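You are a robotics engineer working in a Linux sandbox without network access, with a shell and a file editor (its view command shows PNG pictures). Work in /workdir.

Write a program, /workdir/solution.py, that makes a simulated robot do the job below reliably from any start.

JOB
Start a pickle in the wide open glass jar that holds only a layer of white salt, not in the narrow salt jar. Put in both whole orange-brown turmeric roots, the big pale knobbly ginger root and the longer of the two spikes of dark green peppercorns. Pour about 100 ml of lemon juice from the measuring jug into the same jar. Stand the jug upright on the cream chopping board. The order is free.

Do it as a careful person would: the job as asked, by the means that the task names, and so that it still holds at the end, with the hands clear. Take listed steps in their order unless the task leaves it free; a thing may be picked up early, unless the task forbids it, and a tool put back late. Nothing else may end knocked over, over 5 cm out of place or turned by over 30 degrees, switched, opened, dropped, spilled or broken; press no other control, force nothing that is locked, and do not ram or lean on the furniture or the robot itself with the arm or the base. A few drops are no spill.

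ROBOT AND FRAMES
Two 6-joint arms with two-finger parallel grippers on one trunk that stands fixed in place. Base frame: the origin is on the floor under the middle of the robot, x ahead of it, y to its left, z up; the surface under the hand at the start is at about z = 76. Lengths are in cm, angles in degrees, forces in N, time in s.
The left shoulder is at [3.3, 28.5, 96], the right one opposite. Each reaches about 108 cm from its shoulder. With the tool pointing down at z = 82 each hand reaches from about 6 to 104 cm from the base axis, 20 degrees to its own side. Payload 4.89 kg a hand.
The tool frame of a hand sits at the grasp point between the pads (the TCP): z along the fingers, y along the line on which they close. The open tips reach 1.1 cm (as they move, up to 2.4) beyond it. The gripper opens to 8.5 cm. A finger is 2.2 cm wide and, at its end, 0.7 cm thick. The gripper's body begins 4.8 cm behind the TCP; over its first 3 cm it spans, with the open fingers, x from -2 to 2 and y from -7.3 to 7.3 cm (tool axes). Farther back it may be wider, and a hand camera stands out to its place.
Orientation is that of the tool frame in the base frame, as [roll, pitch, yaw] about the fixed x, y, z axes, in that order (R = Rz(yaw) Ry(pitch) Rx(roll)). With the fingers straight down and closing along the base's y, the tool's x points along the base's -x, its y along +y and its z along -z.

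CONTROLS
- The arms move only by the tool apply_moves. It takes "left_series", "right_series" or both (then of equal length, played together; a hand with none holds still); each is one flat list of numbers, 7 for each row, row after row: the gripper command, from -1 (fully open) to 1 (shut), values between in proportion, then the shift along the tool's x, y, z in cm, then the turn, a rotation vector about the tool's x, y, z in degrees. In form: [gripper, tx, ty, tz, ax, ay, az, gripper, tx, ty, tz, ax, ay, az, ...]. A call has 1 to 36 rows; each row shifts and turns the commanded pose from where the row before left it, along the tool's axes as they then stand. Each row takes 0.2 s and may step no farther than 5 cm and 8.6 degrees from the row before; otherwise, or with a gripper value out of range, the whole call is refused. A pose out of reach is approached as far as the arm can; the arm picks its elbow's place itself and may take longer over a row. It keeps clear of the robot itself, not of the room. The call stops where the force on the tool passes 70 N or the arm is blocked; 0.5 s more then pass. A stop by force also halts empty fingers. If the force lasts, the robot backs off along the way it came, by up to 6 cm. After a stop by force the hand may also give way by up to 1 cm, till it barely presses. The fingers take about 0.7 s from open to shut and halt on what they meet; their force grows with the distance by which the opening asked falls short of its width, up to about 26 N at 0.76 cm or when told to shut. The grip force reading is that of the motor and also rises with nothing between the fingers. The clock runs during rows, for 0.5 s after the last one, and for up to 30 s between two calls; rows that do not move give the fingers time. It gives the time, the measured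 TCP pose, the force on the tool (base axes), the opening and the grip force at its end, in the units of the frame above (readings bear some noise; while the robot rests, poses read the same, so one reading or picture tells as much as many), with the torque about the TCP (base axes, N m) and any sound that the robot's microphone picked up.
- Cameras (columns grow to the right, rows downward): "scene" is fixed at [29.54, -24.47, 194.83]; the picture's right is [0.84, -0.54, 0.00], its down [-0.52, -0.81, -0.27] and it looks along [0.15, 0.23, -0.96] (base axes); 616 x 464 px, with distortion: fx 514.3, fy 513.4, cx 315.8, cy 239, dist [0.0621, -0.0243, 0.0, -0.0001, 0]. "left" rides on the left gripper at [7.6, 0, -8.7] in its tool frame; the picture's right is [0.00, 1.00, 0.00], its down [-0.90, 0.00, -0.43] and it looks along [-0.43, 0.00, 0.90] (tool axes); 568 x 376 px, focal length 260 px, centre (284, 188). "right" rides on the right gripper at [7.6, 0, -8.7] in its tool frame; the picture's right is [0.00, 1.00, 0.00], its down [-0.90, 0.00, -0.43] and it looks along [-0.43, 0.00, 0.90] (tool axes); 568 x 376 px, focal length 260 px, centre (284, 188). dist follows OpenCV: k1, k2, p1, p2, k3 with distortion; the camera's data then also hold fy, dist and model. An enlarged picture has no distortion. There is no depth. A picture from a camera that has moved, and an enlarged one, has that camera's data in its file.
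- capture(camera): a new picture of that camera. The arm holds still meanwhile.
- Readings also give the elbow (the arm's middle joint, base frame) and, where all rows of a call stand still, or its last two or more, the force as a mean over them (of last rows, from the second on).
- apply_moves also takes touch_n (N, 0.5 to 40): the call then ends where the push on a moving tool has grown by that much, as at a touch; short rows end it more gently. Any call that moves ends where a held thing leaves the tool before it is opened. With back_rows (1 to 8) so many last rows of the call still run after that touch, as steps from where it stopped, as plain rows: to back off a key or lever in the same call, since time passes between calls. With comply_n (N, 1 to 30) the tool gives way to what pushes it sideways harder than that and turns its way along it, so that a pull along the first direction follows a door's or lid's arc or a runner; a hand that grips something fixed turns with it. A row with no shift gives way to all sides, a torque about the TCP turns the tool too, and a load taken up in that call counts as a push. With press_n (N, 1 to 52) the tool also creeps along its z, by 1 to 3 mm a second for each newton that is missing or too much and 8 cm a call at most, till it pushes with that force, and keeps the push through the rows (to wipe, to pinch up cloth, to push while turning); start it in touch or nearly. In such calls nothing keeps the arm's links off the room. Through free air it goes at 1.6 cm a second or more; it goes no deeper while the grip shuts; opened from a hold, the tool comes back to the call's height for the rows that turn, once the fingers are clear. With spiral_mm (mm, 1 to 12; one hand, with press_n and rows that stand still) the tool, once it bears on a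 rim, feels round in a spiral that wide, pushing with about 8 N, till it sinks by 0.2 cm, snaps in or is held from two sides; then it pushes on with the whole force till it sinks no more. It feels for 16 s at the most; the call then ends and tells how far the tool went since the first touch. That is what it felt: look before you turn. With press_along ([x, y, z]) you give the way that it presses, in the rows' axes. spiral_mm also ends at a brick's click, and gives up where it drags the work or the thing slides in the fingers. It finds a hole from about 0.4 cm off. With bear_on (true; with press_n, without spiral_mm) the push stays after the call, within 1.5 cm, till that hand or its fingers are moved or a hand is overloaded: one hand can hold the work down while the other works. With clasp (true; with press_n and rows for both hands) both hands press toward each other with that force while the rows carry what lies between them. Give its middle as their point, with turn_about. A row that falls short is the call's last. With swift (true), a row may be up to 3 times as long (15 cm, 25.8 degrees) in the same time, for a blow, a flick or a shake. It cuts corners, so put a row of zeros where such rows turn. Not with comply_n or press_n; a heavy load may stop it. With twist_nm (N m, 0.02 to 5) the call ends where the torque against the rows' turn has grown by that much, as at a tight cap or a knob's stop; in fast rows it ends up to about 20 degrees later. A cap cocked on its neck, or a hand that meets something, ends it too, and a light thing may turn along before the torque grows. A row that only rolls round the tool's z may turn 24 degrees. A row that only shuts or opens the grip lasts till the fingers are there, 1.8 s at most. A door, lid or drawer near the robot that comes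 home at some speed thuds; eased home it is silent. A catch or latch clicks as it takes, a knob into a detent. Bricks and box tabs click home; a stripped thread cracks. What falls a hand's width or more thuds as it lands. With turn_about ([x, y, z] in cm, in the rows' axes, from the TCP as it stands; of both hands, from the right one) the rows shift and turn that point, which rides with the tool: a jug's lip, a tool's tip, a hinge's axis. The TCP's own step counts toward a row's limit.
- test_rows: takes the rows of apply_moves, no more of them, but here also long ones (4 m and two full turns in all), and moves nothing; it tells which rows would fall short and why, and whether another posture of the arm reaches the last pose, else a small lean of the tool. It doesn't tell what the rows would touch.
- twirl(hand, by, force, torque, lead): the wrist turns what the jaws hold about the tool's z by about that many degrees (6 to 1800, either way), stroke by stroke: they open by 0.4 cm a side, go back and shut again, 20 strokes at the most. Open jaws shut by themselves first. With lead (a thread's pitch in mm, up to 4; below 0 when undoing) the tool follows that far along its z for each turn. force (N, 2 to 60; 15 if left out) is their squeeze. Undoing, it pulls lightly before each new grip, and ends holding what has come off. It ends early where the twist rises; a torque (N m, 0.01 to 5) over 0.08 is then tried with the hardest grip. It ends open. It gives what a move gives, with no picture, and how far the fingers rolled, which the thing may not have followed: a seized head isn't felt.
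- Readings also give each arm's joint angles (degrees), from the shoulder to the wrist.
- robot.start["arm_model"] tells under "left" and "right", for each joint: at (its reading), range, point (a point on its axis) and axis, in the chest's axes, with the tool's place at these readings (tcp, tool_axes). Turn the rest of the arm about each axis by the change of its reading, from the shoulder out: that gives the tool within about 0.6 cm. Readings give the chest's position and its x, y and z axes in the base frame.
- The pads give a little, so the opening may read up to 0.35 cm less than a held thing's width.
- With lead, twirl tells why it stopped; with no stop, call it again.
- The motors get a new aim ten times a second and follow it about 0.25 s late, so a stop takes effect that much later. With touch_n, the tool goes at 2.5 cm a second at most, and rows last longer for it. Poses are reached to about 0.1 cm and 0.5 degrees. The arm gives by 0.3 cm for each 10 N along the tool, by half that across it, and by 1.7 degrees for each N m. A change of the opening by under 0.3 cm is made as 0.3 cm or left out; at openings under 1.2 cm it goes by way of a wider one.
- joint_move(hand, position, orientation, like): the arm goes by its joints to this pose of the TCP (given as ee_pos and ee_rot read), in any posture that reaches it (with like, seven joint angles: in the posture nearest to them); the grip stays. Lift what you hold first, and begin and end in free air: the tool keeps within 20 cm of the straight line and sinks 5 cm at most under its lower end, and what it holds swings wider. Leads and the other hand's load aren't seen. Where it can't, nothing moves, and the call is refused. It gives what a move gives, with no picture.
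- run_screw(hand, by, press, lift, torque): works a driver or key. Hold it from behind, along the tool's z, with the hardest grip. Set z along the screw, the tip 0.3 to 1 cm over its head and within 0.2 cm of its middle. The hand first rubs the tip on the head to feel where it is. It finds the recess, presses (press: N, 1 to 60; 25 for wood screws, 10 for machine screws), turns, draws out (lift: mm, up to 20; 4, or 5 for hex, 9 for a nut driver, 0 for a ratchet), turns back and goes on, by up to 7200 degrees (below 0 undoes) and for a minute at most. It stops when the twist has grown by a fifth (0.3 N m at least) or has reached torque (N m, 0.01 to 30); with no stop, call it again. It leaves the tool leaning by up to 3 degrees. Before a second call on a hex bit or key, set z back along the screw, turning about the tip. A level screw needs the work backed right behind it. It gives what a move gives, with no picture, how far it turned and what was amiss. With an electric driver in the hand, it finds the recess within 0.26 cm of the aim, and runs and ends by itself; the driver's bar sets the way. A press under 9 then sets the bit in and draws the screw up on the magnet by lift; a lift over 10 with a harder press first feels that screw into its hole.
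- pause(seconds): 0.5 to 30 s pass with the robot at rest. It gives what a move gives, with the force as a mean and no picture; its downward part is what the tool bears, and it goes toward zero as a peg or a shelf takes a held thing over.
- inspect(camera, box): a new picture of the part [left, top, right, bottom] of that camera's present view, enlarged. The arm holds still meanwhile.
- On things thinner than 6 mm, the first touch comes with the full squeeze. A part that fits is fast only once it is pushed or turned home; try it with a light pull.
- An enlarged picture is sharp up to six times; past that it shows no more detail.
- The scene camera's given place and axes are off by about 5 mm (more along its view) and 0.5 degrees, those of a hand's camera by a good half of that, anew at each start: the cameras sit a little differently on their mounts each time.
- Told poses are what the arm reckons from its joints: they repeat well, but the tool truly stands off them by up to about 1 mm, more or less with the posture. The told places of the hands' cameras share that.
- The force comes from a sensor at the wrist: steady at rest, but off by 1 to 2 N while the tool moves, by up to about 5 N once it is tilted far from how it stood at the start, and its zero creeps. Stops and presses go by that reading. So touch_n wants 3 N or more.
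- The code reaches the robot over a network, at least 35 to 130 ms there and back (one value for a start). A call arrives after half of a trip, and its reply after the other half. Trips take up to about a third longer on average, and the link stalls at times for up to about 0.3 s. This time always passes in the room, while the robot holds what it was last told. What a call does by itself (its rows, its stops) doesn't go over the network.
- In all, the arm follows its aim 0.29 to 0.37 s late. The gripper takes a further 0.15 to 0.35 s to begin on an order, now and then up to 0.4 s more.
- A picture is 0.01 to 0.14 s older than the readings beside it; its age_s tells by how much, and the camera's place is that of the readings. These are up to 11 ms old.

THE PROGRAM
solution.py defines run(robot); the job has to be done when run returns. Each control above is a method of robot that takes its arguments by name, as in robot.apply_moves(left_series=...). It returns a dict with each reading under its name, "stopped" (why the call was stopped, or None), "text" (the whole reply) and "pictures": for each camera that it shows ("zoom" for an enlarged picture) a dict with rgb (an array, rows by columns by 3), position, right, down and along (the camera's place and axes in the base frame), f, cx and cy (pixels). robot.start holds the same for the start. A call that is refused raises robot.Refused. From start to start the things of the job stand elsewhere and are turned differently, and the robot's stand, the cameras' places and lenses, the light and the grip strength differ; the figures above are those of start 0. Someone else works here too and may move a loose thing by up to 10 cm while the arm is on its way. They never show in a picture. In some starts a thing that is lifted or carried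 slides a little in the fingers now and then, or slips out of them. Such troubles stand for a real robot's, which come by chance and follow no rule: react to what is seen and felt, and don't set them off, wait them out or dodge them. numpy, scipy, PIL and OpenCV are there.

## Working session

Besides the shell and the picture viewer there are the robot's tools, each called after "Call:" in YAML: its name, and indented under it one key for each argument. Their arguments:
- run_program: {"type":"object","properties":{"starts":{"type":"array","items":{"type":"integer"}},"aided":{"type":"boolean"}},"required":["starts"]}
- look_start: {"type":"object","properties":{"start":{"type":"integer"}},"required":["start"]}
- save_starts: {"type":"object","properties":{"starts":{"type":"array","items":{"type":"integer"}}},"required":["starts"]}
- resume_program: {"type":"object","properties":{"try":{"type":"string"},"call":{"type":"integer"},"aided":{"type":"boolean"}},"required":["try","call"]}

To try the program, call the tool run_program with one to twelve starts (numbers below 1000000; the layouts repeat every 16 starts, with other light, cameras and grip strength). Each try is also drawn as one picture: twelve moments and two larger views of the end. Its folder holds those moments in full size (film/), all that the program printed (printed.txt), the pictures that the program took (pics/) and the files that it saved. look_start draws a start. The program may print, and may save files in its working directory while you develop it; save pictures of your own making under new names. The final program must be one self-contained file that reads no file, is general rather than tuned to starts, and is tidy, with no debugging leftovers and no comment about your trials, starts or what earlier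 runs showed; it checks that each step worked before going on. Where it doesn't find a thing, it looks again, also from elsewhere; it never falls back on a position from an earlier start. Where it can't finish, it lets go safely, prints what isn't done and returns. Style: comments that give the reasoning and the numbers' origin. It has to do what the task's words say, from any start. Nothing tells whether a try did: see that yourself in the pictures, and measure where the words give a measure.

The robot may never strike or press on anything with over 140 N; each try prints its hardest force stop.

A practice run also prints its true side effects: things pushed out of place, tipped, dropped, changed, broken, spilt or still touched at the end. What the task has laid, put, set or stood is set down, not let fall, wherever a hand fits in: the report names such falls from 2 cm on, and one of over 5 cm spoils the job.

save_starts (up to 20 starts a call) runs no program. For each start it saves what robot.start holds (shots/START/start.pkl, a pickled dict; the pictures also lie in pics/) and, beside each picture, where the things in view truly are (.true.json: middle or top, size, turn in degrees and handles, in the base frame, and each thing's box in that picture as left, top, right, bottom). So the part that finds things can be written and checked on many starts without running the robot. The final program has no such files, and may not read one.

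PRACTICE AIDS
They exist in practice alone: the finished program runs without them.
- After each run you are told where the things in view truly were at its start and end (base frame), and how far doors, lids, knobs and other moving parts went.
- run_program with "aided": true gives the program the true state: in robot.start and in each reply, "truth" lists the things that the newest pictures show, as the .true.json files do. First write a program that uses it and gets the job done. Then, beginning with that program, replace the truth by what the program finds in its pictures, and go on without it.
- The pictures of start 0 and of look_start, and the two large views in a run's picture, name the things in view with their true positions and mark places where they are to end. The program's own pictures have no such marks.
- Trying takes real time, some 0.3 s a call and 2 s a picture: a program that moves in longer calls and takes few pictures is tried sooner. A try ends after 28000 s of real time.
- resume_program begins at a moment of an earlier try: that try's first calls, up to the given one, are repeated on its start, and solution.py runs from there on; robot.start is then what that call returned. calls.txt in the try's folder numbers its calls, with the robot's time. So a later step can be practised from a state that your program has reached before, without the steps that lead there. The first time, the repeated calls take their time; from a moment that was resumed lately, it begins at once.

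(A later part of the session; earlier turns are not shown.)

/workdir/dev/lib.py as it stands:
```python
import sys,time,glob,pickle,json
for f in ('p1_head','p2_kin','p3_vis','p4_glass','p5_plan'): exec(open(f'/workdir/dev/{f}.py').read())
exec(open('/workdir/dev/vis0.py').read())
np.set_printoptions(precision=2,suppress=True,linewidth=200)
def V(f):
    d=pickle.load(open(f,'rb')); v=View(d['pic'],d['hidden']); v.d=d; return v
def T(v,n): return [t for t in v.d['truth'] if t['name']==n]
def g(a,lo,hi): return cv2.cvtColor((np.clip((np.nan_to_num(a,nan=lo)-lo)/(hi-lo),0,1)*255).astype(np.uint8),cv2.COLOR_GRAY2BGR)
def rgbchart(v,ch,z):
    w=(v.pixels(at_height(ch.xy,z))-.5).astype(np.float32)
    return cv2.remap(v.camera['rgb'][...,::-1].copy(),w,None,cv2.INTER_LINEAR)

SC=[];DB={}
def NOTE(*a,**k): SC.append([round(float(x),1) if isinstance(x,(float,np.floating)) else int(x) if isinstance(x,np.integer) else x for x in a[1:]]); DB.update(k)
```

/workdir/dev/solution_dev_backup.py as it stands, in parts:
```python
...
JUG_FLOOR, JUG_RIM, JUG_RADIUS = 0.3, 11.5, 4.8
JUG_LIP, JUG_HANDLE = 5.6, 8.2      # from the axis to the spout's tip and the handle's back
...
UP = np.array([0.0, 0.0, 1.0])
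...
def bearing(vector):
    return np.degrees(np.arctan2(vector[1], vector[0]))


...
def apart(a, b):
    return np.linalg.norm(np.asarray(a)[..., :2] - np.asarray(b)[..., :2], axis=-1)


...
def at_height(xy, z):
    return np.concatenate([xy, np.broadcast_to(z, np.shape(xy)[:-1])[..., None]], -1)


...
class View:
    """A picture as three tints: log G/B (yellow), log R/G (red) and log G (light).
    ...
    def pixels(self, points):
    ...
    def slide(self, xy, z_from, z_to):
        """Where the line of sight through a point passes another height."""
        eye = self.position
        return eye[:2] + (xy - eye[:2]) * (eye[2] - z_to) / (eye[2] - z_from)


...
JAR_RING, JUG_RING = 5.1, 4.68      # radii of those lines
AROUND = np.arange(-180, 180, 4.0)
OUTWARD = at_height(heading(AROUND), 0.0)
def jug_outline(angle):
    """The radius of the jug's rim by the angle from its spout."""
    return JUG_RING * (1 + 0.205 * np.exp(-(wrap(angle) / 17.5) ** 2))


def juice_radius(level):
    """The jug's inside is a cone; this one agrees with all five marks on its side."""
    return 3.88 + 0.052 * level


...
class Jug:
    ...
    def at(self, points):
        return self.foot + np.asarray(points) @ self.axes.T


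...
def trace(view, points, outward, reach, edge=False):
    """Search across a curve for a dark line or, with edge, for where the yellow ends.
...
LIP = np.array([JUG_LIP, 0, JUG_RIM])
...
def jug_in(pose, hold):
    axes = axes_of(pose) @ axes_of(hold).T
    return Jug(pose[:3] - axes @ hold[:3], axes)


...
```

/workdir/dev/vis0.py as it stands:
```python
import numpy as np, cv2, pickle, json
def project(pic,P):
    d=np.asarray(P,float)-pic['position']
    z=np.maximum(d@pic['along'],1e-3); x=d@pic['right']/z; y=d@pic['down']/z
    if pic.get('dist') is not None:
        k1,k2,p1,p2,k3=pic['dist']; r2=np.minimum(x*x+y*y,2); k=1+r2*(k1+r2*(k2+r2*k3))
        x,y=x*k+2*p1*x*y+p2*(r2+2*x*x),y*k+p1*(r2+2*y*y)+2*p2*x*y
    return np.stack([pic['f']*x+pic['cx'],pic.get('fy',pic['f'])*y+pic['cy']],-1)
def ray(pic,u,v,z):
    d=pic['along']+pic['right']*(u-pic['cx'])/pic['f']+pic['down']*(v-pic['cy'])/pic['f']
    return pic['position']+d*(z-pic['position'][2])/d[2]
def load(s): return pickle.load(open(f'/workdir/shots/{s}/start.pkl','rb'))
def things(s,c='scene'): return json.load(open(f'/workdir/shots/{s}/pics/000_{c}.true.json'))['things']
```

Call:
run_program:
  starts: [16,17,18,19,20,21,22,23,24,25,31,11]
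  aided: true

```text
start 16: the program ran to its end; ended at 211 s after 113 calls; force stops 0; side effects: none; picture: runs/017_start16/film.png
truly, at the start (base frame, cm): turmeric root middle [25.2, -8.9, 76.8], turned 32.0 degrees; wide jar middle [61.4, 14.3, 83.6], turned 82.0 degrees; turmeric root middle [59.3, -24.4, 76.8], turned -99.0 degrees; ginger root middle [50.5, -33.6, 77.4], turned 96.0 degrees; green pepper spike middle [76.7, -8.7, 77.4], turned -60.0 degrees; measuring jug middle [39.8, -5.8, 81.8], turned -101.0 degrees; chopping board top [79.8, -12.8, 76.8], turned 88.0 degrees; orange lid middle [68.0, -44.0, 88.9], turned 90.0 degrees
truly, at the end (base frame, cm): turmeric root middle [25.2, -8.9, 76.8], turned 32.0 degrees; wide jar middle [61.4, 14.3, 83.6], turned 83.0 degrees; turmeric root middle [59.3, -24.4, 76.8], turned -99.0 degrees; ginger root middle [50.5, -33.6, 77.4], turned 96.0 degrees; green pepper spike middle [76.7, -8.7, 77.4], turned -60.0 degrees; measuring jug middle [39.7, -6.1, 81.8], turned -100.0 degrees; chopping board top [79.8, -12.8, 76.8], turned 88.0 degrees; green pepper spike middle [64.5, -7.2, 76.5], turned 90.0 degrees
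truly, parts that move: lighter button slides from 0 (shut) to 4 (open) mm: -0 at the start, -0 to -0 on the way, -0 at the end
Done 106.11431928298126 739 s real 8 s cpu

start 17: the program ran to its end; ended at 209 s after 107 calls; force stops 0; side effects: none; picture: runs/017_start17/film.png
truly, at the start (base frame, cm): turmeric root middle [52.6, -17.7, 76.8], turned 98.0 degrees; wide jar middle [71.6, 7.2, 83.6], turned 53.0 degrees; turmeric root middle [68.4, -43.5, 76.8], turned -102.0 degrees; ginger root middle [62.2, -20.5, 77.4], turned -76.0 degrees; green pepper spike middle [93.6, -24.3, 77.4], turned -156.0 degrees; measuring jug middle [46.2, -3.1, 81.8], turned 163.0 degrees; chopping board top [89.8, -22.8, 76.8], turned 88.0 degrees
truly, at the end (base frame, cm): turmeric root middle [52.6, -17.7, 76.8], turned 98.0 degrees; wide jar middle [71.6, 7.2, 83.6], turned 53.0 degrees; turmeric root middle [68.4, -43.5, 76.8], turned -102.0 degrees; ginger root middle [62.2, -20.5, 77.4], turned -76.0 degrees; green pepper spike middle [93.6, -24.3, 77.4], turned -156.0 degrees; measuring jug middle [45.8, -2.9, 81.8], turned 164.0 degrees; chopping board top [89.8, -22.8, 76.8], turned 88.0 degrees; green pepper spike middle [74.5, -17.2, 76.5], turned 90.0 degrees
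truly, parts that move: lighter button slides from 0 (shut) to 4 (open) mm: -0 at the start, -0 to -0 on the way, -0 at the end
Done 131.66976592008277 733 s real 6 s cpu

start 18: the program ran to its end; ended at 243 s after 115 calls; force stops 0; side effects: none; picture: runs/017_start18/film.png
truly, at the start (base frame, cm): turmeric root middle [32.9, -14.4, 76.8], turned -26.0 degrees; wide jar middle [51.4, 7.7, 83.6], turned -140.0 degrees; turmeric root middle [52.9, -22.8, 76.8], turned 74.0 degrees; ginger root middle [53.6, -33.8, 77.4], turned 111.0 degrees; green pepper spike middle [85.3, -17.1, 77.4], turned -29.0 degrees; measuring jug middle [32.8, 0.2, 81.8], turned 0.0 degrees; chopping board top [79.8, -12.8, 76.8], turned 88.0 degrees; orange lid middle [68.0, -44.0, 88.9], turned 90.0 degrees
truly, at the end (base frame, cm): turmeric root middle [32.9, -14.4, 76.8], turned -26.0 degrees; wide jar middle [51.4, 7.7, 83.6], turned -140.0 degrees; turmeric root middle [52.9, -22.8, 76.8], turned 74.0 degrees; ginger root middle [53.6, -33.8, 77.4], turned 111.0 degrees; green pepper spike middle [85.3, -17.1, 77.4], turned -29.0 degrees; measuring jug middle [33.2, 0.0, 81.8], turned -8.0 degrees; chopping board top [79.8, -12.8, 76.8], turned 88.0 degrees; green pepper spike middle [64.5, -7.2, 76.5], turned 90.0 degrees
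Done 127.31618250752001 762 s real 9 s cpu

start 19: the program ran to its end; ended at 226 s after 111 calls; force stops 0; side effects: none; picture: runs/017_start19/film.png
truly, at the start (base frame, cm): turmeric root middle [77.9, -6.7, 76.8], turned 139.0 degrees; wide jar middle [56.7, 16.3, 83.6], turned -74.0 degrees; turmeric root middle [48.9, -12.7, 76.8], turned 3.0 degrees; ginger root middle [83.9, -21.2, 77.4], turned -133.0 degrees; green pepper spike middle [91.1, 14.8, 77.4], turned 95.0 degrees; measuring jug middle [66.6, -0.8, 81.8], turned -166.0 degrees; chopping board top [93.8, 12.1, 76.8], turned 133.0 degrees
truly, at the end (base frame, cm): turmeric root middle [77.9, -6.7, 76.8], turned 139.0 degrees; wide jar middle [56.7, 16.3, 83.6], turned -74.0 degrees; turmeric root middle [48.9, -12.7, 76.8], turned 3.0 degrees; ginger root middle [83.9, -21.2, 77.4], turned -133.0 degrees; green pepper spike middle [91.1, 14.8, 77.4], turned 95.0 degrees; measuring jug middle [66.1, -0.8, 81.8], turned -174.0 degrees; chopping board top [93.8, 12.1, 76.8], turned 133.0 degrees; green pepper spike middle [79.0, 5.2, 76.5], turned 135.0 degrees; peppercorn middle [81.0, 4.9, 76.3], turned 135.0 degrees; peppercorn middle [70.9, 15.7, 76.3], turned 135.0 degrees; chopping board middle [94.8, 13.1, 76.4], turned 133.0 degrees; gold lid middle [83.5, 26.6, 76.5], turned 155.0 degrees; turmeric end middle [100.3, 1.9, 76.5], turned 135.0 degrees; lighter middle [74.6, 32.4, 76.6], turned 113.0 degrees
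truly, parts that move: lighter button slides from 0 (shut) to 4 (open) mm: -0 at the start, -0 to -0 on the way, -0 at the end
Done 116.2531474488471 758 s real 7 s cpu

start 20: the program ran to its end; ended at 225 s after 113 calls; force stops 0; side effects: none; picture: runs/017_start20/film.png
truly, at the start (base frame, cm): turmeric root middle [62.5, -13.2, 76.8], turned -36.0 degrees; wide jar middle [71.9, 11.9, 83.6], turned -177.0 degrees; turmeric root middle [41.8, -37.9, 76.8], turned 24.0 degrees; ginger root middle [70.4, -23.0, 77.4], turned -10.0 degrees; green pepper spike middle [83.0, -17.9, 77.4], turned -176.0 degrees; measuring jug middle [54.0, -0.9, 81.8], turned -30.0 degrees; chopping board top [89.8, -17.8, 76.8], turned 88.0 degrees
truly, at the end (base frame, cm): turmeric root middle [62.5, -13.2, 76.8], turned -36.0 degrees; wide jar middle [71.9, 11.9, 83.6], turned -177.0 degrees; turmeric root middle [41.8, -37.9, 76.8], turned 24.0 degrees; ginger root middle [70.4, -23.0, 77.4], turned -10.0 degrees; green pepper spike middle [83.0, -17.9, 77.4], turned -176.0 degrees; measuring jug middle [54.2, -1.0, 81.8], turned -30.0 degrees; chopping board top [89.8, -17.8, 76.8], turned 88.0 degrees; peppercorn middle [76.2, 0.9, 76.3], turned 90.0 degrees; green pepper spike middle [74.5, -12.2, 76.5], turned 90.0 degrees
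truly, parts that move: lighter button slides from 0 (shut) to 4 (open) mm: -0 at the start, -0 to -0 on the way, -0 at the end
Done 106.8863664512377 786 s real 6 s cpu

start 21: the program ran to its end; ended at 213 s after 109 calls; force stops 0; side effects: none; picture: runs/017_start21/film.png
truly, at the start (base frame, cm): turmeric root middle [45.2, -0.3, 76.8], turned -64.0 degrees; wide jar middle [67.2, 20.9, 83.6], turned -88.0 degrees; turmeric root middle [59.2, -19.8, 76.8], turned -47.0 degrees; ginger root middle [56.5, -2.6, 77.4], turned 44.0 degrees; green pepper spike middle [89.7, -10.4, 77.4], turned 122.0 degrees; measuring jug middle [42.7, 12.9, 81.8], turned -110.0 degrees; chopping board top [84.8, -7.8, 76.8], turned 88.0 degrees
truly, at the end (base frame, cm): turmeric root middle [45.2, -0.3, 76.8], turned -64.0 degrees; wide jar middle [67.2, 20.9, 83.6], turned -88.0 degrees; turmeric root middle [59.2, -19.8, 76.8], turned -47.0 degrees; ginger root middle [56.5, -2.6, 77.4], turned 44.0 degrees; green pepper spike middle [89.7, -10.4, 77.4], turned 122.0 degrees; measuring jug middle [42.5, 12.8, 81.8], turned -109.0 degrees; chopping board top [84.8, -7.8, 76.8], turned 88.0 degrees; green pepper spike middle [69.5, -2.2, 76.5], turned 90.0 degrees
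truly, parts that move: lighter button slides from 0 (shut) to 4 (open) mm: -0 at the start, -0 to -0 on the way, -0 at the end
Done 120.68497983781191 750 s real 6 s cpu

start 22: the program ran to its end; ended at 223 s after 109 calls; force stops 0; side effects: none; picture: runs/017_start22/film.png
truly, at the start (base frame, cm): turmeric root middle [35.8, -26.3, 76.8], turned -168.0 degrees; wide jar middle [65.2, 22.4, 83.6], turned -35.0 degrees; turmeric root middle [32.2, -12.4, 76.8], turned 9.0 degrees; ginger root middle [58.5, -23.2, 77.4], turned 16.0 degrees; green pepper spike middle [76.5, -10.8, 77.4], turned -104.0 degrees; measuring jug middle [33.8, 5.5, 81.8], turned 107.0 degrees; chopping board top [79.8, -12.8, 76.8], turned 88.0 degrees; orange lid middle [68.0, -44.0, 88.9], turned 90.0 degrees
truly, at the end (base frame, cm): turmeric root middle [35.8, -26.3, 76.8], turned -168.0 degrees; wide jar middle [65.2, 22.4, 83.6], turned -35.0 degrees; turmeric root middle [32.2, -12.4, 76.8], turned 9.0 degrees; ginger root middle [58.5, -23.2, 77.4], turned 16.0 degrees; green pepper spike middle [76.5, -10.8, 77.4], turned -104.0 degrees; measuring jug middle [33.7, 5.8, 81.8], turned 107.0 degrees; chopping board top [79.8, -12.8, 76.8], turned 88.0 degrees; green pepper spike middle [64.5, -7.2, 76.5], turned 90.0 degrees
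truly, parts that move: lighter button slides from 0 (shut) to 4 (open) mm: -0 at the start, -0 to -0 on the way, -0 at the end
Done 105.69659646658354 719 s real 6 s cpu

start 23: the program ran to its end; ended at 216 s after 108 calls; force stops 0; side effects: none; picture: runs/017_start23/film.png
truly, at the start (base frame, cm): turmeric root middle [38.4, 8.2, 76.8], turned 31.0 degrees; wide jar middle [60.1, 22.0, 83.6], turned 90.0 degrees; turmeric root middle [28.5, 2.0, 76.8], turned -134.0 degrees; ginger root middle [52.5, -25.2, 77.4], turned 63.0 degrees; green pepper spike middle [71.6, -8.4, 77.4], turned 165.0 degrees; measuring jug middle [50.0, 2.2, 81.8], turned -95.0 degrees; chopping board top [79.8, -12.8, 76.8], turned 88.0 degrees; orange lid middle [68.0, -44.0, 88.9], turned 90.0 degrees
truly, at the end (base frame, cm): turmeric root middle [38.4, 8.2, 76.8], turned 31.0 degrees; wide jar middle [60.1, 22.0, 83.6], turned 90.0 degrees; turmeric root middle [28.5, 2.0, 76.8], turned -134.0 degrees; ginger root middle [52.5, -25.2, 77.4], turned 63.0 degrees; green pepper spike middle [71.6, -8.4, 77.4], turned 165.0 degrees; measuring jug middle [50.0, 1.6, 81.8], turned -89.0 degrees; chopping board top [79.8, -12.8, 76.8], turned 88.0 degrees; green pepper spike middle [64.5, -7.2, 76.5], turned 90.0 degrees; lighter middle [80.6, 15.1, 76.6], turned 68.0 degrees; gold lid middle [82.9, 4.8, 76.5], turned 110.0 degrees; chopping board middle [81.3, -12.8, 76.4], turned 88.0 degrees; lighter button middle [81.2, 18.1, 76.6], slid to -0.0 (shut 0.0, open 0.4)
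truly, parts that move: lighter button slides from 0 (shut) to 4 (open) mm: -0 at the start, -0 to -0 on the way, -0 at the end
Done 126.2264881954818 735 s real 6 s cpu

start 24: the program ran to its end; ended at 206 s after 107 calls; force stops 0; side effects: none; picture: runs/017_start24/film.png
truly, at the start (base frame, cm): turmeric root middle [48.1, -18.8, 76.8], turned 114.0 degrees; wide jar middle [56.8, 22.6, 83.6], turned -74.0 degrees; turmeric root middle [58.3, -20.3, 76.8], turned -99.0 degrees; ginger root middle [84.3, -17.5, 77.4], turned -55.0 degrees; green pepper spike middle [88.5, 12.4, 77.4], turned -138.0 degrees; measuring jug middle [57.9, -0.4, 81.8], turned 75.0 degrees; chopping board top [93.8, 12.1, 76.8], turned 133.0 degrees
truly, at the end (base frame, cm): turmeric root middle [48.1, -18.8, 76.8], turned 114.0 degrees; wide jar middle [56.8, 22.6, 83.6], turned -74.0 degrees; turmeric root middle [58.3, -20.3, 76.8], turned -99.0 degrees; ginger root middle [84.3, -17.5, 77.4], turned -55.0 degrees; green pepper spike middle [88.5, 12.4, 77.4], turned -138.0 degrees; measuring jug middle [58.0, 0.1, 81.8], turned 67.0 degrees; chopping board top [93.8, 12.1, 76.8], turned 133.0 degrees; peppercorn middle [70.9, 15.7, 76.3], turned 135.0 degrees; green pepper spike middle [79.0, 5.2, 76.5], turned 135.0 degrees; lighter middle [74.6, 32.4, 76.6], turned 113.0 degrees
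truly, parts that move: lighter button slides from 0 (shut) to 4 (open) mm: -0 at the start, -0 to -0 on the way, -0 at the end
Done 148.39918712656495 757 s real 5 s cpu

start 25: the program ran to its end; ended at 210 s after 113 calls; force stops 0; side effects: none; picture: runs/017_start25/film.png
truly, at the start (base frame, cm): turmeric root middle [53.5, 0.7, 76.8], turned -53.0 degrees; wide jar middle [55.4, 19.4, 83.6], turned 4.0 degrees; turmeric root middle [38.5, -23.7, 76.8], turned -173.0 degrees; ginger root middle [58.0, -17.0, 77.4], turned -37.0 degrees; green pepper spike middle [89.6, -10.2, 77.4], turned -115.0 degrees; measuring jug middle [41.3, 10.2, 81.8], turned -101.0 degrees; chopping board top [84.8, -7.7, 76.8], turned 88.0 degrees; orange lid middle [73.0, -39.0, 88.9], turned 90.0 degrees; small pickle jar middle [73.0, -39.0, 82.9], turned 90.0 degrees
truly, at the end (base frame, cm): turmeric root middle [53.5, 0.7, 76.8], turned -53.0 degrees; wide jar middle [55.4, 19.4, 83.6], turned 4.0 degrees; turmeric root middle [38.5, -23.7, 76.8], turned -173.0 degrees; ginger root middle [58.0, -17.0, 77.4], turned -37.0 degrees; green pepper spike middle [89.6, -10.2, 77.4], turned -115.0 degrees; measuring jug middle [41.4, 9.5, 81.8], turned -90.0 degrees; chopping board top [84.8, -7.7, 76.8], turned 88.0 degrees; green pepper spike middle [69.5, -2.1, 76.5], turned 90.0 degrees
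truly, parts that move: lighter button slides from 0 (shut) to 4 (open) mm: -0 at the start, -0 to -0 on the way, -0 at the end
Done 144.31575115446063 744 s real 8 s cpu

start 31: the program ran to its end; ended at 207 s after 107 calls; force stops 0; side effects: none; picture: runs/017_start31/film.png
truly, at the start (base frame, cm): turmeric root middle [31.6, -10.9, 76.8], turned 129.0 degrees; wide jar middle [67.8, 13.1, 83.6], turned -15.0 degrees; turmeric root middle [44.2, -23.8, 76.8], turned -101.0 degrees; ginger root middle [76.8, -36.6, 77.4], turned -4.0 degrees; green pepper spike middle [80.3, -15.4, 77.4], turned 84.0 degrees; measuring jug middle [43.7, 4.2, 81.8], turned 20.0 degrees; chopping board top [84.8, -17.8, 76.8], turned 88.0 degrees; orange lid middle [73.0, -49.0, 88.9], turned 90.0 degrees; small pickle jar middle [73.0, -49.0, 82.9], turned 90.0 degrees
truly, at the end (base frame, cm): turmeric root middle [31.6, -10.9, 76.8], turned 129.0 degrees; wide jar middle [67.8, 13.1, 83.6], turned -15.0 degrees; turmeric root middle [44.2, -23.8, 76.8], turned -101.0 degrees; ginger root middle [76.8, -36.6, 77.4], turned -4.0 degrees; green pepper spike middle [80.3, -15.4, 77.4], turned 84.0 degrees; measuring jug middle [44.1, 4.4, 81.8], turned 22.0 degrees; chopping board top [84.8, -17.8, 76.8], turned 88.0 degrees; green pepper spike middle [69.5, -12.2, 76.5], turned 90.0 degrees
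truly, parts that move: lighter button slides from 0 (shut) to 4 (open) mm: -0 at the start, -0 to -0 on the way, -0 at the end
Done 162.16087563739526 733 s real 6 s cpu

start 11: the program ran to its end; ended at 225 s after 111 calls; force stops 0; side effects: none; picture: runs/017_start11/film.png
truly, at the start (base frame, cm): turmeric root middle [42.6, 19.4, 76.8], turned 169.0 degrees; wide jar middle [65.5, 26.5, 83.6], turned -104.0 degrees; turmeric root middle [44.5, -11.0, 76.8], turned 47.0 degrees; ginger root middle [49.7, -27.8, 77.4], turned 171.0 degrees; green pepper spike middle [78.4, -7.2, 77.4], turned 138.0 degrees; measuring jug middle [41.1, 7.9, 81.8], turned -161.0 degrees; chopping board top [79.8, -7.8, 76.8], turned 88.0 degrees
truly, at the end (base frame, cm): turmeric root middle [42.6, 19.4, 76.8], turned 169.0 degrees; wide jar middle [65.5, 26.5, 83.6], turned -104.0 degrees; turmeric root middle [44.5, -11.0, 76.8], turned 47.0 degrees; ginger root middle [49.7, -27.8, 77.4], turned 171.0 degrees; green pepper spike middle [78.4, -7.2, 77.4], turned 138.0 degrees; measuring jug middle [40.8, 8.0, 81.8], turned -174.0 degrees; chopping board top [79.8, -7.8, 76.8], turned 88.0 degrees; green pepper spike middle [64.5, -2.2, 76.5], turned 90.0 degrees
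truly, parts that move: lighter button slides from 0 (shut) to 4 (open) mm: -0 at the start, -0 to -0 on the way, -0 at the end
Done 142.1152766673787 734 s real 7 s cpu
```

```bash
cd /workdir; for r in runs/017_*; do echo $r; grep -E '\] (poured|jug) ' $r/log.txt | cut -c1-140; done; python3 - <<'E'
import pickle,glob,cv2,numpy as np
ims=[]
for r in ('16','17','22','31'):
    d=pickle.load(open(f'/workdir/runs/017_start{r}/s02_dry.pkl','rb'))
    ims.append(np.hstack([cv2.resize(np.ascontiguousarray(p['rgb'][...,::-1]),(568,376)) for p in d['pics']])); print([p['rgb'].shape for p in d['pics']],d['reading'])
cv2.imwrite('/tmp/a.png',np.vstack(ims))
E
```

```text
runs/017_start11
[45] jug 257.52 0.0
[101] poured -180 257.52 62.02 43.16 (array([-0.13, -4.73,  3.93]), array([-0.45,  1.49,  2.88]), 44)
[139] jug 142.62 114.9
[186] poured -180 142.62 64.32 52.89 (array([-0.23, -4.79,  3.99]), array([-0.76,  1.45,  2.95]), 53)
[224] jug 115.41 142.12
runs/017_start16
[50] jug 336.31 0.0
[93] poured -180 336.31 55.37 36.11 (array([ 0.05, -4.81,  3.74]), array([0.17, 1.44, 2.89]), 36)
[130] jug 241.96 94.35
[174] poured -180 241.96 55.44 44.41 (array([ 0.06, -4.9 ,  3.53]), array([0.08, 1.42, 2.67]), 43)
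[211] jug 230.2 106.11
runs/017_start17
[47] jug 241.16 0.0
[98] poured 50 241.16 63.53 44.48 (array([-0.05,  4.84,  3.56]), array([ 0.03, -1.42,  2.67]), 44)
[132] jug 134.82 106.35
[176] poured 50 134.82 65.12 53.63 (array([0.07, 4.83, 3.47]), array([ 0.16, -1.46,  2.59]), 53)
[209] jug 109.49 131.67
runs/017_start18
[59] jug 295.48 0.0
[112] poured -60 295.48 58.71 39.97 (array([0.17, 4.66, 4.6 ]), array([ 0.67, -1.49,  3.55]), 41)
[151] jug 179.3 116.18
[204] poured -60 179.3 60.81 49.59 (array([-0.01, -4.81,  3.48]), array([-0.16,  1.46,  2.64]), 48)
[242] jug 168.16 127.32
runs/017_start19
[45] jug 247.49 0.0
[100] poured -180 247.49 62.94 43.97 (array([-0.05, -4.67,  4.41]), array([-0.24,  1.55,  3.26]), 45)
[138] jug 140.27 107.21
[185] poured -180 140.27 64.56 53.11 (array([-0.01, -4.75,  3.45]), array([-0.04,  1.48,  2.71]), 52)
[226] jug 131.23 116.25
runs/017_start20
[54] jug 282.22 0.0
[106] poured 40 282.22 59.84 41.12 (array([-0.02,  4.78,  3.54]), array([-0.06, -1.51,  2.74]), 41)
[142] jug 190.8 91.42
[189] poured 40 190.8 59.78 48.61 (array([0.04, 4.78, 3.42]), array([ 0.14, -1.48,  2.62]), 47)
[225] jug 175.34 106.89
runs/017_start21
[48] jug 335.01 0.0
[97] poured -180 335.01 55.47 36.24 (array([-0.08,  4.8 ,  3.76]), array([-0.28, -1.37,  2.86]), 36)
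[134] jug 233.12 101.89
[176] poured -180 233.12 56.16 45.12 (array([-0.03,  4.76,  3.47]), array([ 0.04, -1.42,  2.56]), 45)
[213] jug 214.32 120.68
runs/017_start22
[50] jug 235.75 0.0
[102] poured -180 235.75 64.04 44.91 (array([ 0.1 , -4.75,  3.67]), array([0.01, 1.5 , 2.8 ]), 44)
[140] jug 142.21 93.54
[184] poured -180 142.21 64.36 52.93 (array([ 0.02, -4.72,  3.54]), array([0.1 , 1.52, 2.7 ]), 52)
[223] jug 130.05 105.7
runs/017_start23
[46] jug 264.7 0.0
[98] poured -180 264.7 61.37 42.58 (array([-0.08,  4.68,  4.16]), array([-0.47, -1.55,  3.17]), 44)
[133] jug 153.04 111.66
[180] poured -180 153.04 63.29 51.92 (array([-0.14, -4.76,  3.46]), array([-0.17,  1.46,  2.67]), 51)
[216] jug 138.47 126.23
runs/017_start24
[45] jug 318.59 0.0
[97] poured -180 318.59 56.8 37.84 (array([ 0.01, -4.78,  3.81]), array([-0.09,  1.42,  2.74]), 39)
[131] jug 204.89 113.7
[172] poured -180 204.89 58.54 47.43 (array([-0.03, -4.8 ,  3.95]), array([-0.14,  1.41,  2.85]), 48)
[206] jug 170.2 148.4
runs/017_start25
[48] jug 295.57 0.0
[94] poured -180 295.57 58.71 39.96 (array([-0.11,  4.71,  3.81]), array([-0.32, -1.5 ,  2.82]), 41)
[131] jug 182.38 113.18
[174] poured -180 182.38 60.53 49.33 (array([-0.13,  4.67,  4.49]), array([-0.63, -1.5 ,  3.53]), 50)
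[210] jug 151.25 144.32
runs/017_start31
[47] jug 278.12 0.0
[97] poured -180 278.12 60.2 41.47 (array([-0.02, -4.6 ,  4.02]), array([-0.3,  1.6,  2.9]), 43)
[132] jug 157.07 121.05
[174] poured -180 157.07 62.9 51.56 (array([ 0.12, -4.53,  4.43]), array([0.2 , 1.7 , 3.31]), 53)
[207] jug 115.96 162.16
[(376, 568, 3), (376, 568, 3)] {'left_ee_pos': [72.24, 14.39, 104.07], 'left_ee_rot': [147.6, 0.0, 89.7], 'left_force': [-0.4, 0.0, -4.4], 'left_mean force': [-0.41, 0.09, -4.39], 'left_wrist_torque': [-0.01, -0.14, 0.02], 'left_finger_gap': 3.96, 'left_grip_force': 27.9, 'left_joint angles': [14.5, 19.9, 0.0, 95.3, 146.8, 97.6, -78.0], 'left_elbow': [19.8, 37.69, 135.99]}
[(376, 568, 3), (376, 568, 3)] {'left_ee_pos': [64.98, -0.53, 103.43], 'left_ee_rot': [-138.7, -0.1, 140.3], 'left_force': [-0.2, -0.8, -3.2], 'left_mean force': [-0.35, -0.82, -3.16], 'left_wrist_torque': [0.15, -0.04, 0.0], 'left_finger_gap': 3.95, 'left_grip_force': 37.9, 'left_joint angles': [13.4, 37.8, 0.0, 58.6, 75.1, 53.8, -33.3], 'left_elbow': [31.2, 35.3, 129.61]}
[(376, 568, 3), (376, 568, 3)] {'left_ee_pos': [75.34, 22.49, 103.59], 'left_ee_rot': [138.8, 0.0, 90.0], 'left_force': [0.4, -1.7, -4.2], 'left_mean force': [0.32, -1.59, -4.07], 'left_wrist_torque': [0.21, -0.04, 0.14], 'left_finger_gap': 3.96, 'left_grip_force': 39.8, 'left_joint angles': [6.5, 19.9, 0.0, 102.1, 163.0, 94.3, -85.2], 'left_elbow': [20.31, 39.7, 136.0]}
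[(376, 568, 3), (376, 568, 3)] {'left_ee_pos': [78.29, 13.07, 103.68], 'left_ee_rot': [141.8, 0.0, 90.0], 'left_force': [2.8, -3.1, -4.2], 'left_mean force': [2.76, -2.95, -4.09], 'left_wrist_torque': [0.38, 0.31, 0.24], 'left_finger_gap': 3.97, 'left_grip_force': 32.2, 'left_joint angles': [14.7, 27.4, 0.0, 88.4, 153.1, 99.1, -78.3], 'left_elbow': [24.7, 36.31, 133.71]}
```

View /tmp/a.png

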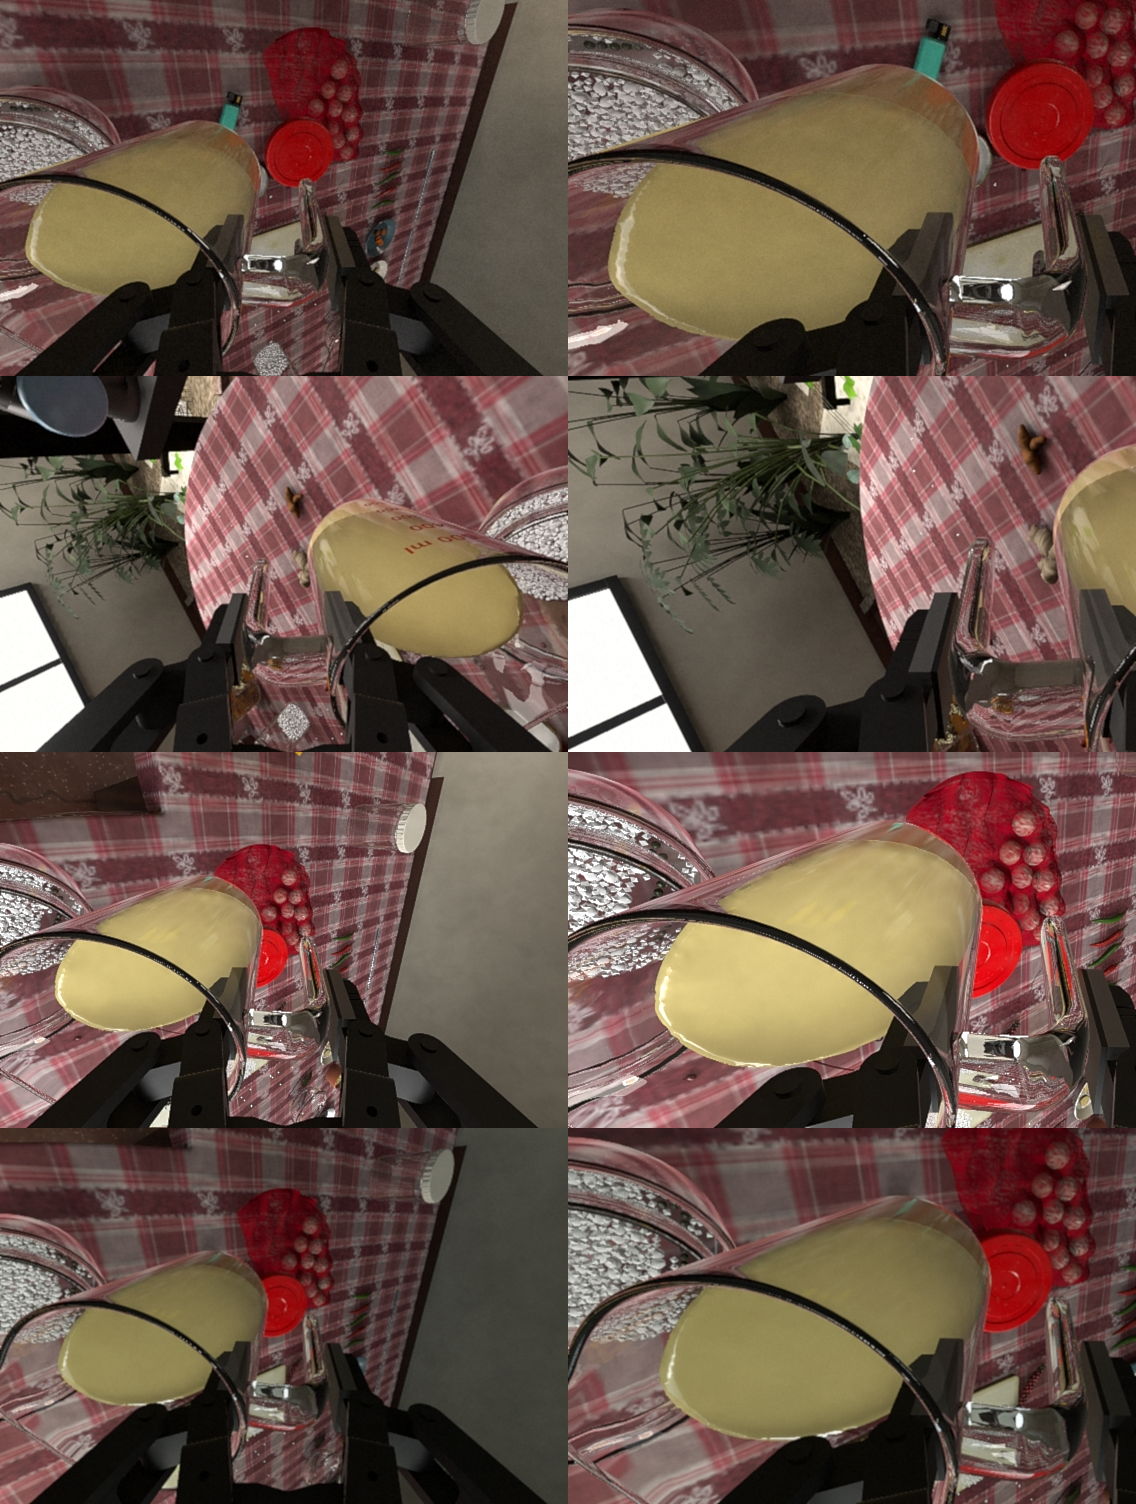

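```bash
cd /workdir; cat > dev/fdata.py <<'E'
import pickle,glob,re,numpy as np
np.set_printoptions(precision=2,suppress=True,linewidth=200)
num=lambda s:[float(x) for x in re.findall(r'-?\d+\.?\d*',s)]
for r in sorted(glob.glob('/workdir/runs/017_*')):
    L=open(r+'/log.txt').read().split('\n'); V=[num(l)[1] for l in L if '] jug ' in l]
    D=[pickle.load(open(f,'rb')) for f in sorted(glob.glob(r+'/s[0-9]*.pkl'))]
    F=[np.array(d['reading'][d['hand']+'_mean force']) for d in D]
    for k in (0,1):
        f=F[4*k:4*k+4]; print(r[-7:],k,f'{V[k]-V[k+1]:6.1f}','dry',f[2]-f[1],'up',f[3]-f[0],'abs',f[0],f[1])
E
python3 dev/fdata.py
```

```text
start11 0  114.9 dry [-0.41  0.08  0.71] up [ 0.25 -0.26  1.65] abs [-0.66 -0.18 -4.01] [ 1.95 -0.81 -1.38]
start11 1   27.2 dry [-0.27 -0.02  0.54] up [0.09 0.49 0.66] abs [-0.57 -0.7  -2.87] [ 2.38 -0.95 -0.55]
start16 0   94.3 dry [-0.52 -0.49  0.56] up [ 0.12 -0.04  1.09] abs [-0.67 -0.39 -4.99] [-0.41  0.09 -4.39]
start16 1   11.8 dry [-0.8   0.03  0.  ] up [ 0.48  0.06 -0.39] abs [-0.66 -0.43 -3.82] [-0.31 -0.11 -3.23]
start17 0  106.3 dry [-0.14 -0.01  1.15] up [-0.56 -0.16  1.63] abs [ 0.71 -0.35 -3.66] [-0.35 -0.82 -3.16]
start17 1   25.3 dry [0.93 0.62 0.58] up [-0.19 -0.35  1.44] abs [-0.04 -0.01 -2.77] [-1.71 -1.13 -2.36]
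start18 0  116.2 dry [ 0.25 -0.66  1.14] up [0.07 0.75 1.22] abs [ 0.47 -0.31 -4.39] [-2.16 -0.6  -3.12]
start18 1   11.1 dry [ 0.1  -0.19 -0.03] up [ 0.01 -0.03  0.05] abs [ 0.31  0.31 -3.45] [-2.43 -1.06 -1.92]
start19 0  107.2 dry [-0.29  0.22  0.6 ] up [0.54 0.02 1.  ] abs [-0.33  0.56 -3.1 ] [-0.07 -1.13 -5.97]
start19 1    9.0 dry [-0.57 -0.23  0.51] up [0.82 0.06 0.41] abs [-0.7   0.53 -1.95] [ 0.11 -1.16 -5.49]
start20 0   91.4 dry [0.02 0.09 0.71] up [-0.09  0.08  0.92] abs [ 0.07 -0.35 -3.88] [-0.12 -0.34 -5.02]
start20 1   15.5 dry [0.41 0.6  0.16] up [-0.04 -0.37  0.32] abs [-0.01 -0.08 -3.25] [-0.44 -0.59 -4.81]
start21 0  101.9 dry [-0.24  0.16  0.9 ] up [ 0.18 -0.27  1.18] abs [ 0.06  0.19 -4.54] [-0.82  0.51 -3.84]
start21 1   18.8 dry [-0.46  0.02  0.48] up [0.13 0.18 0.41] abs [ 0.36  0.08 -3.73] [-0.82  0.8  -2.84]
start22 0   93.5 dry [-0.59 -0.34  1.28] up [ 0.77 -0.29  0.92] abs [-0.39 -0.1  -3.63] [ 0.32 -1.59 -4.07]
start22 1   12.2 dry [-0.71  0.48  0.22] up [0.09 0.15 0.01] abs [-0.78 -0.15 -2.68] [ 0.01 -2.14 -3.21]
start23 0  111.7 dry [-0.98 -0.48  0.44] up [0.46 0.18 0.68] abs [-0.45  0.35 -3.5 ] [-0.52 -0.47 -2.46]
start23 1   14.6 dry [-0.73 -0.68  0.21] up [1.17 0.07 0.68] abs [-0.84 -0.3  -3.51] [-0.87 -0.11 -0.94]
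start24 0  113.7 dry [-1.36 -0.4   0.95] up [-0.13  0.16  1.4 ] abs [ 0.2   0.47 -4.39] [ 0.51  2.5  -4.92]
start24 1   34.7 dry [-0.41 -0.03 -0.05] up [ 0.59 -0.05 -0.15] abs [-0.92  0.45 -2.77] [-0.04  2.35 -4.02]
start25 0  113.2 dry [0.05 0.44 0.97] up [0.1  0.37 1.77] abs [ 0.03 -0.29 -4.7 ] [-0.62 -0.44 -3.22]
start25 1   31.1 dry [-0.3   0.56  0.23] up [0.32 0.22 0.24] abs [-0.17 -0.37 -3.11] [-0.27 -0.35 -2.09]
start31 0  121.1 dry [-0.75  0.17  1.01] up [0.07 0.28 1.31] abs [-0.11  0.17 -4.37] [ 2.76 -2.95 -4.09]
start31 1   41.1 dry [-0.73 -0.29  0.42] up [0.33 0.12 0.32] abs [-0.13  0.36 -3.35] [ 3.44 -3.59 -3.  ]
```

```bash
cd /workdir; cat > dev/held2.py <<'E'
exec(open('/workdir/dev/lib.py').read())
import re
def holds_ml(tilt,head):
    level = np.arange(JUG_FLOOR, JUG_RIM, 0.05) + 0.025
    radius, angle = juice_radius(level), np.radians(tilt)
    shore = JUG_LIP + ((level - JUG_RIM) * np.cos(angle) - head) / np.sin(angle)
    wet = np.arccos(np.clip(shore / radius, -1, 1))
    return np.sum(radius ** 2 * (wet - np.sin(2 * wet) / 2)) * 0.05
def head_of(tilt,ml):
    hs=np.arange(-4,3,.05); return np.interp(ml,[holds_ml(tilt,h) for h in hs],hs)
def shore(jug):
    up=jug.axes[2]; lean=OUTWARD@up
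    z=(up[2]*jug.level-juice_radius(0)*lean)/(up[2]+0.052*lean)
    return jug.at(juice_radius(z)[:,None]*OUTWARD+z[:,None]*UP)
def fit(view,guess,prior=(0.15,0.5,1.0,2,2,4),wall=False,dbg=None,span=100):
    eye=view.position; pivot=np.array([-JUG_RING,0,9.0])
    def moved(p):
        R=guess.axes@Rotation.from_rotvec(p[3:6],degrees=True).as_matrix()
        return Jug(guess.at(pivot+p[:3])-R@pivot,R,guess.level+p[6])
    def at_rim(jug,pts):
        e=(eye-jug.foot)@jug.axes; q=(pts-jug.foot)@jug.axes
        return e[:2]+(q-e)[:,:2]*((JUG_RIM-e[2])/(q-e)[:,2])[:,None]
    def misfit(p,rim,edge):
        j=moved(p); r=at_rim(j,rim); h=j.at(j.level*UP)[2]
        e=(at_height(view.slide(edge[:,:2],edge[:,2:],h),h)-j.foot)@j.axes
        off=np.concatenate([apart(r,[0,0])-jug_outline(bearing(r.T)),apart(e,[0,0])-juice_radius(e[:,2])])
        return np.append(np.arctan(off/0.1),p[:6]/prior*0.3)
    outline=jug_outline(AROUND)[:,None]*OUTWARD+JUG_RIM*UP
    def tr(p,reach):
        j=moved(p); return trace(view,j.at(outline),OUTWARD@j.axes.T,reach)
    def te(p,reach):
        j=moved(p); s=shore(j); out=np.cross(np.roll(s,-1,0)-s,UP); out/=np.linalg.norm(out,axis=1)[:,None]
        pts,clear=trace(view,s,out,reach,edge=True); r=apart(at_rim(j,s),[0,0])
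        return pts,clear*((r<JUG_RING-0.5)|(wall&(r>JUG_RING+0.6)))*(np.abs(AROUND)<span)
    p=np.zeros(7)
    p[[1,2]]=max(product(np.arange(-.6,.7,.2),np.arange(-2,.7,.2)),key=lambda s:np.minimum(tr(np.array([0,s[0],s[1],0,0,0,0]),0.1)[1],.6).sum())
    for reach in (0.5,0.3,0.2):
        rim,clear=tr(p,reach); rim=rim[clear>0.25]
        edge,ec=te(p,reach*2); edge=edge[ec>0.1]
        f=least_squares(misfit,p,args=(rim,edge)); p=f.x
    j=moved(p)
    if dbg is not None: dbg.update(rim=rim,edge=edge,outline=j.at(outline),shore=shore(j),p=p,n=(len(rim),int(np.sum(np.abs(f.fun[:len(rim)])<.7)),len(edge),int(np.sum(np.abs(f.fun[len(rim):-6])<.7))))
    return j
tilt_of=lambda j:np.degrees(np.arctan2(-j.axes[2,0],j.axes[2,2]))
num=lambda s:[float(x) for x in re.findall(r'-?\d+\.?\d*',s)]
def cases(pat='017'):
  for r in sorted(glob.glob(f'/workdir/runs/{pat}_*')):
    L=open(r+'/log.txt').read().split('\n'); V=[num(l)[1] for l in L if '] jug ' in l]; P=[num(l) for l in L if '] poured' in l]
    for k in range(len(V)-1):
        D=[pickle.load(open(f,'rb')) for f in sorted(glob.glob(r+'/s[0-9]*.pkl'))[4*k:4*k+4]]
        yield r[-7:],k,V[k],V[k+1],P[k][3],P[k][4],D
def one(d,ml,pic=0,**kw):
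    guess=jug_in(d['pose'],d['hold']); t=tilt_of(guess)
    guess.level=JUG_RIM-JUG_LIP*np.tan(np.radians(t))+head_of(t,ml)/np.cos(np.radians(t))
    v=View(d['pics'][pic],d['hidden']); dbg={}; j=fit(v,guess,dbg=dbg,**kw)
    return j,tilt_of(j),j.at(j.level*UP)[2]-j.at(LIP)[2],dbg,v
def draw(v,dbg):
    im=np.ascontiguousarray(v.camera['rgb'][...,::-1])
    for P,col in ((dbg['outline'],(255,0,0)),(dbg['shore'],(255,255,0)),(dbg['rim'],(0,255,0)),(dbg['edge'],(0,0,255))):
        for q in v.pixels(P): cv2.circle(im,(int(q[0]),int(q[1])),1,col,-1)
    return im
if __name__=='__main__':
  ims=[];res=[]
  for name,k,v0,v1,last,dry,D in cases():
    j,t,h,dbg,v=one(D[1],v0); ims.append(draw(v,dbg)); a=holds_ml(t,h)
    j2,t2,h2,dbg2,_=one(D[2],v1); b=holds_ml(t2,h2)
    pred=a-holds_ml(last+t-dry,0.75); nom=v0-holds_ml(last,.75)
    print(name,k,D[1]['hold'][5],f'V {v0:.0f} fit {a:.0f} dt {t-dry:.2f} {t2-dry:.2f} poured {v0-v1:.1f} diff {a-b:.1f} pred {pred:.1f} nom {nom:.1f}',dbg['p'],dbg['n'])
    res.append((k,v0-v1,a-b,pred,nom))
  res=np.array(res)
  for k in (0,1):
    r=res[res[:,0]==k]; print(k,[(round(np.mean(r[:,1]-r[:,i]),1),round(np.std(r[:,1]-r[:,i]),1)) for i in (2,3,4)],np.std(r[:,2]-r[:,3]))
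  ims=ims[::2][:9]; cv2.imwrite('/tmp/a.png',np.vstack([np.hstack(ims[i:i+3]) for i in range(0,len(ims),3)]))
E
python3 dev/held2.py
```

```text
start11 0 90.0 V 258 fit 255 dt 2.36 2.90 poured 114.9 diff 110.9 pred 122.4 nom 99.9 [ 0.01 -0.03 -0.13 -0.24  2.62 -0.15 -0.07] (19, 19, 15, 13)
start11 1 90.0 V 143 fit 133 dt 1.99 1.95 poured 27.2 diff 28.7 pred 20.2 nom 9.6 [-0.02  0.02 -0.15  0.07  2.08  0.12 -0.33] (19, 19, 13, 13)
start16 0 90.0 V 336 fit 334 dt 1.08 1.21 poured 94.3 diff 87.6 pred 111.6 nom 100.0 [-0.05 -0.01  0.27 -0.42  1.29 -0.06 -0.04] (16, 16, 15, 15)
start16 1 90.0 V 242 fit 230 dt -0.20 0.42 poured 11.8 diff 9.9 pred -7.6 nom 6.5 [-0.12 -0.01  0.32  0.52  0.01 -0.05 -0.22] (15, 15, 10, 10)
start17 0 -90.0 V 241 fit 229 dt 0.00 0.90 poured 106.3 diff 87.2 pred 87.5 nom 99.9 [-0.08  0.01  0.17  0.03 -0.32  0.03 -0.23] (16, 16, 10, 10)
start17 1 -90.0 V 135 fit 128 dt -0.15 0.10 poured 25.3 diff 23.9 pred 1.4 nom 10.0 [-0.04 -0.01  0.16  0.19 -0.12 -0.06 -0.17] (16, 16, 12, 12)
start18 0 -90.0 V 295 fit 286 dt 2.04 1.92 poured 116.2 diff 105.5 pred 114.3 nom 99.9 [-0.08  0.09 -0.6  -0.41  2.01  0.5  -0.18] (16, 16, 16, 14)
start18 1 90.0 V 179 fit 164 dt 0.82 0.59 poured 11.1 diff 6.7 pred 2.5 nom 8.1 [ 0.05  0.13  0.19  0.61  0.91  0.63 -0.33] (15, 15, 12, 12)
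start19 0 90.0 V 247 fit 241 dt 2.01 1.05 poured 107.2 diff 113.1 pred 114.9 nom 99.9 [-0.16  0.15 -0.45 -0.58  2.2  -2.25 -0.13] (33, 32, 15, 14)
start19 1 90.0 V 140 fit 126 dt 0.46 -0.21 poured 9.0 diff -5.7 pred -0.4 nom 9.7 [-0.11  0.05  0.12 -0.11  0.37  0.26 -0.38] (22, 22, 13, 10)
start20 0 -90.0 V 282 fit 277 dt 0.10 0.85 poured 91.4 diff 92.6 pred 96.0 nom 99.9 [-0.01  0.06  0.07  2.08  0.3   0.33 -0.09] (16, 16, 14, 14)
start20 1 -90.0 V 191 fit 172 dt -0.31 -0.43 poured 15.5 diff 12.2 pred -14.5 nom 7.8 [-0.12  0.06  0.34  0.13 -0.2   0.38 -0.37] (16, 16, 13, 13)
start21 0 -90.0 V 335 fit 342 dt 1.50 0.30 poured 101.9 diff 99.0 pred 125.7 nom 99.9 [ 0.06 -0.24 -0.05 -0.89  1.44 -1.17  0.12] (20, 20, 12, 12)
start21 1 -90.0 V 233 fit 223 dt -0.30 -0.16 poured 18.8 diff 15.7 pred -7.7 nom 6.6 [-0.07 -0.18  0.31 -2.8  -0.2  -1.01 -0.2 ] (16, 16, 10, 8)
start22 0 90.0 V 236 fit 232 dt 0.05 0.71 poured 93.5 diff 86.3 pred 96.8 nom 99.8 [-0.11 -0.    0.11  0.01  0.26 -0.03 -0.07] (18, 18, 14, 13)
start22 1 90.0 V 142 fit 133 dt 0.86 1.10 poured 12.2 diff 12.9 pred 9.0 nom 9.6 [-0.14 -0.04  0.07 -1.4   0.88 -0.23 -0.27] (18, 18, 12, 8)
start23 0 -90.0 V 265 fit 268 dt 1.64 1.53 poured 111.7 diff 107.8 pred 121.5 nom 99.8 [ 0.05 -0.16 -0.64 -0.05  2.02 -0.57  0.05] (23, 21, 15, 15)
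start23 1 90.0 V 153 fit 143 dt 0.42 1.20 poured 14.6 diff 12.5 pred 3.9 nom 9.2 [-0.03 -0.    0.04 -1.15  0.54 -0.03 -0.24] (18, 18, 13, 13)
start24 0 90.0 V 319 fit 326 dt 3.26 2.58 poured 113.7 diff 119.1 pred 145.8 nom 99.9 [-0.19  0.08  0.21  1.27  3.29  0.53  0.11] (19, 19, 14, 9)
start24 1 90.0 V 205 fit 204 dt 2.84 2.83 poured 34.7 diff 39.1 pred 39.1 nom 7.3 [ 0.21  0.   -0.8  -4.83  2.66  0.07 -0.06] (20, 20, 11, 8)
start25 0 -90.0 V 296 fit 299 dt 1.76 1.46 poured 113.2 diff 110.9 pred 123.6 nom 100.0 [ 0.11 -0.14 -0.2  -0.23  1.92 -0.68  0.05] (16, 15, 11, 11)
start25 1 -90.0 V 182 fit 182 dt 1.43 2.08 poured 31.1 diff 45.9 pred 23.8 nom 8.0 [ 0.05 -0.05 -0.88  1.95  1.64 -0.26 -0.04] (20, 20, 12, 11)
start31 0 90.0 V 278 fit 275 dt 1.94 1.65 poured 121.1 diff 111.4 pred 118.8 nom 99.9 [ 0.06  0.04 -0.27 -0.61  1.71  0.78 -0.06] (24, 24, 15, 14)
start31 1 90.0 V 157 fit 151 dt 0.50 0.81 poured 41.1 diff 43.6 pred 8.4 nom 9.0 [ 0.07 -0.27 -0.65  1.    0.53  4.58 -0.15] (30, 30, 14, 13)
0 [(np.float64(4.5), np.float64(6.7)), (np.float64(-7.8), np.float64(12.5)), (np.float64(7.2), np.float64(9.4))] 8.782743773902363
1 [(np.float64(0.6), np.float64(6.5)), (np.float64(14.5), np.float64(11.2)), (np.float64(12.6), np.float64(10.2))] 11.81965828004246
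```

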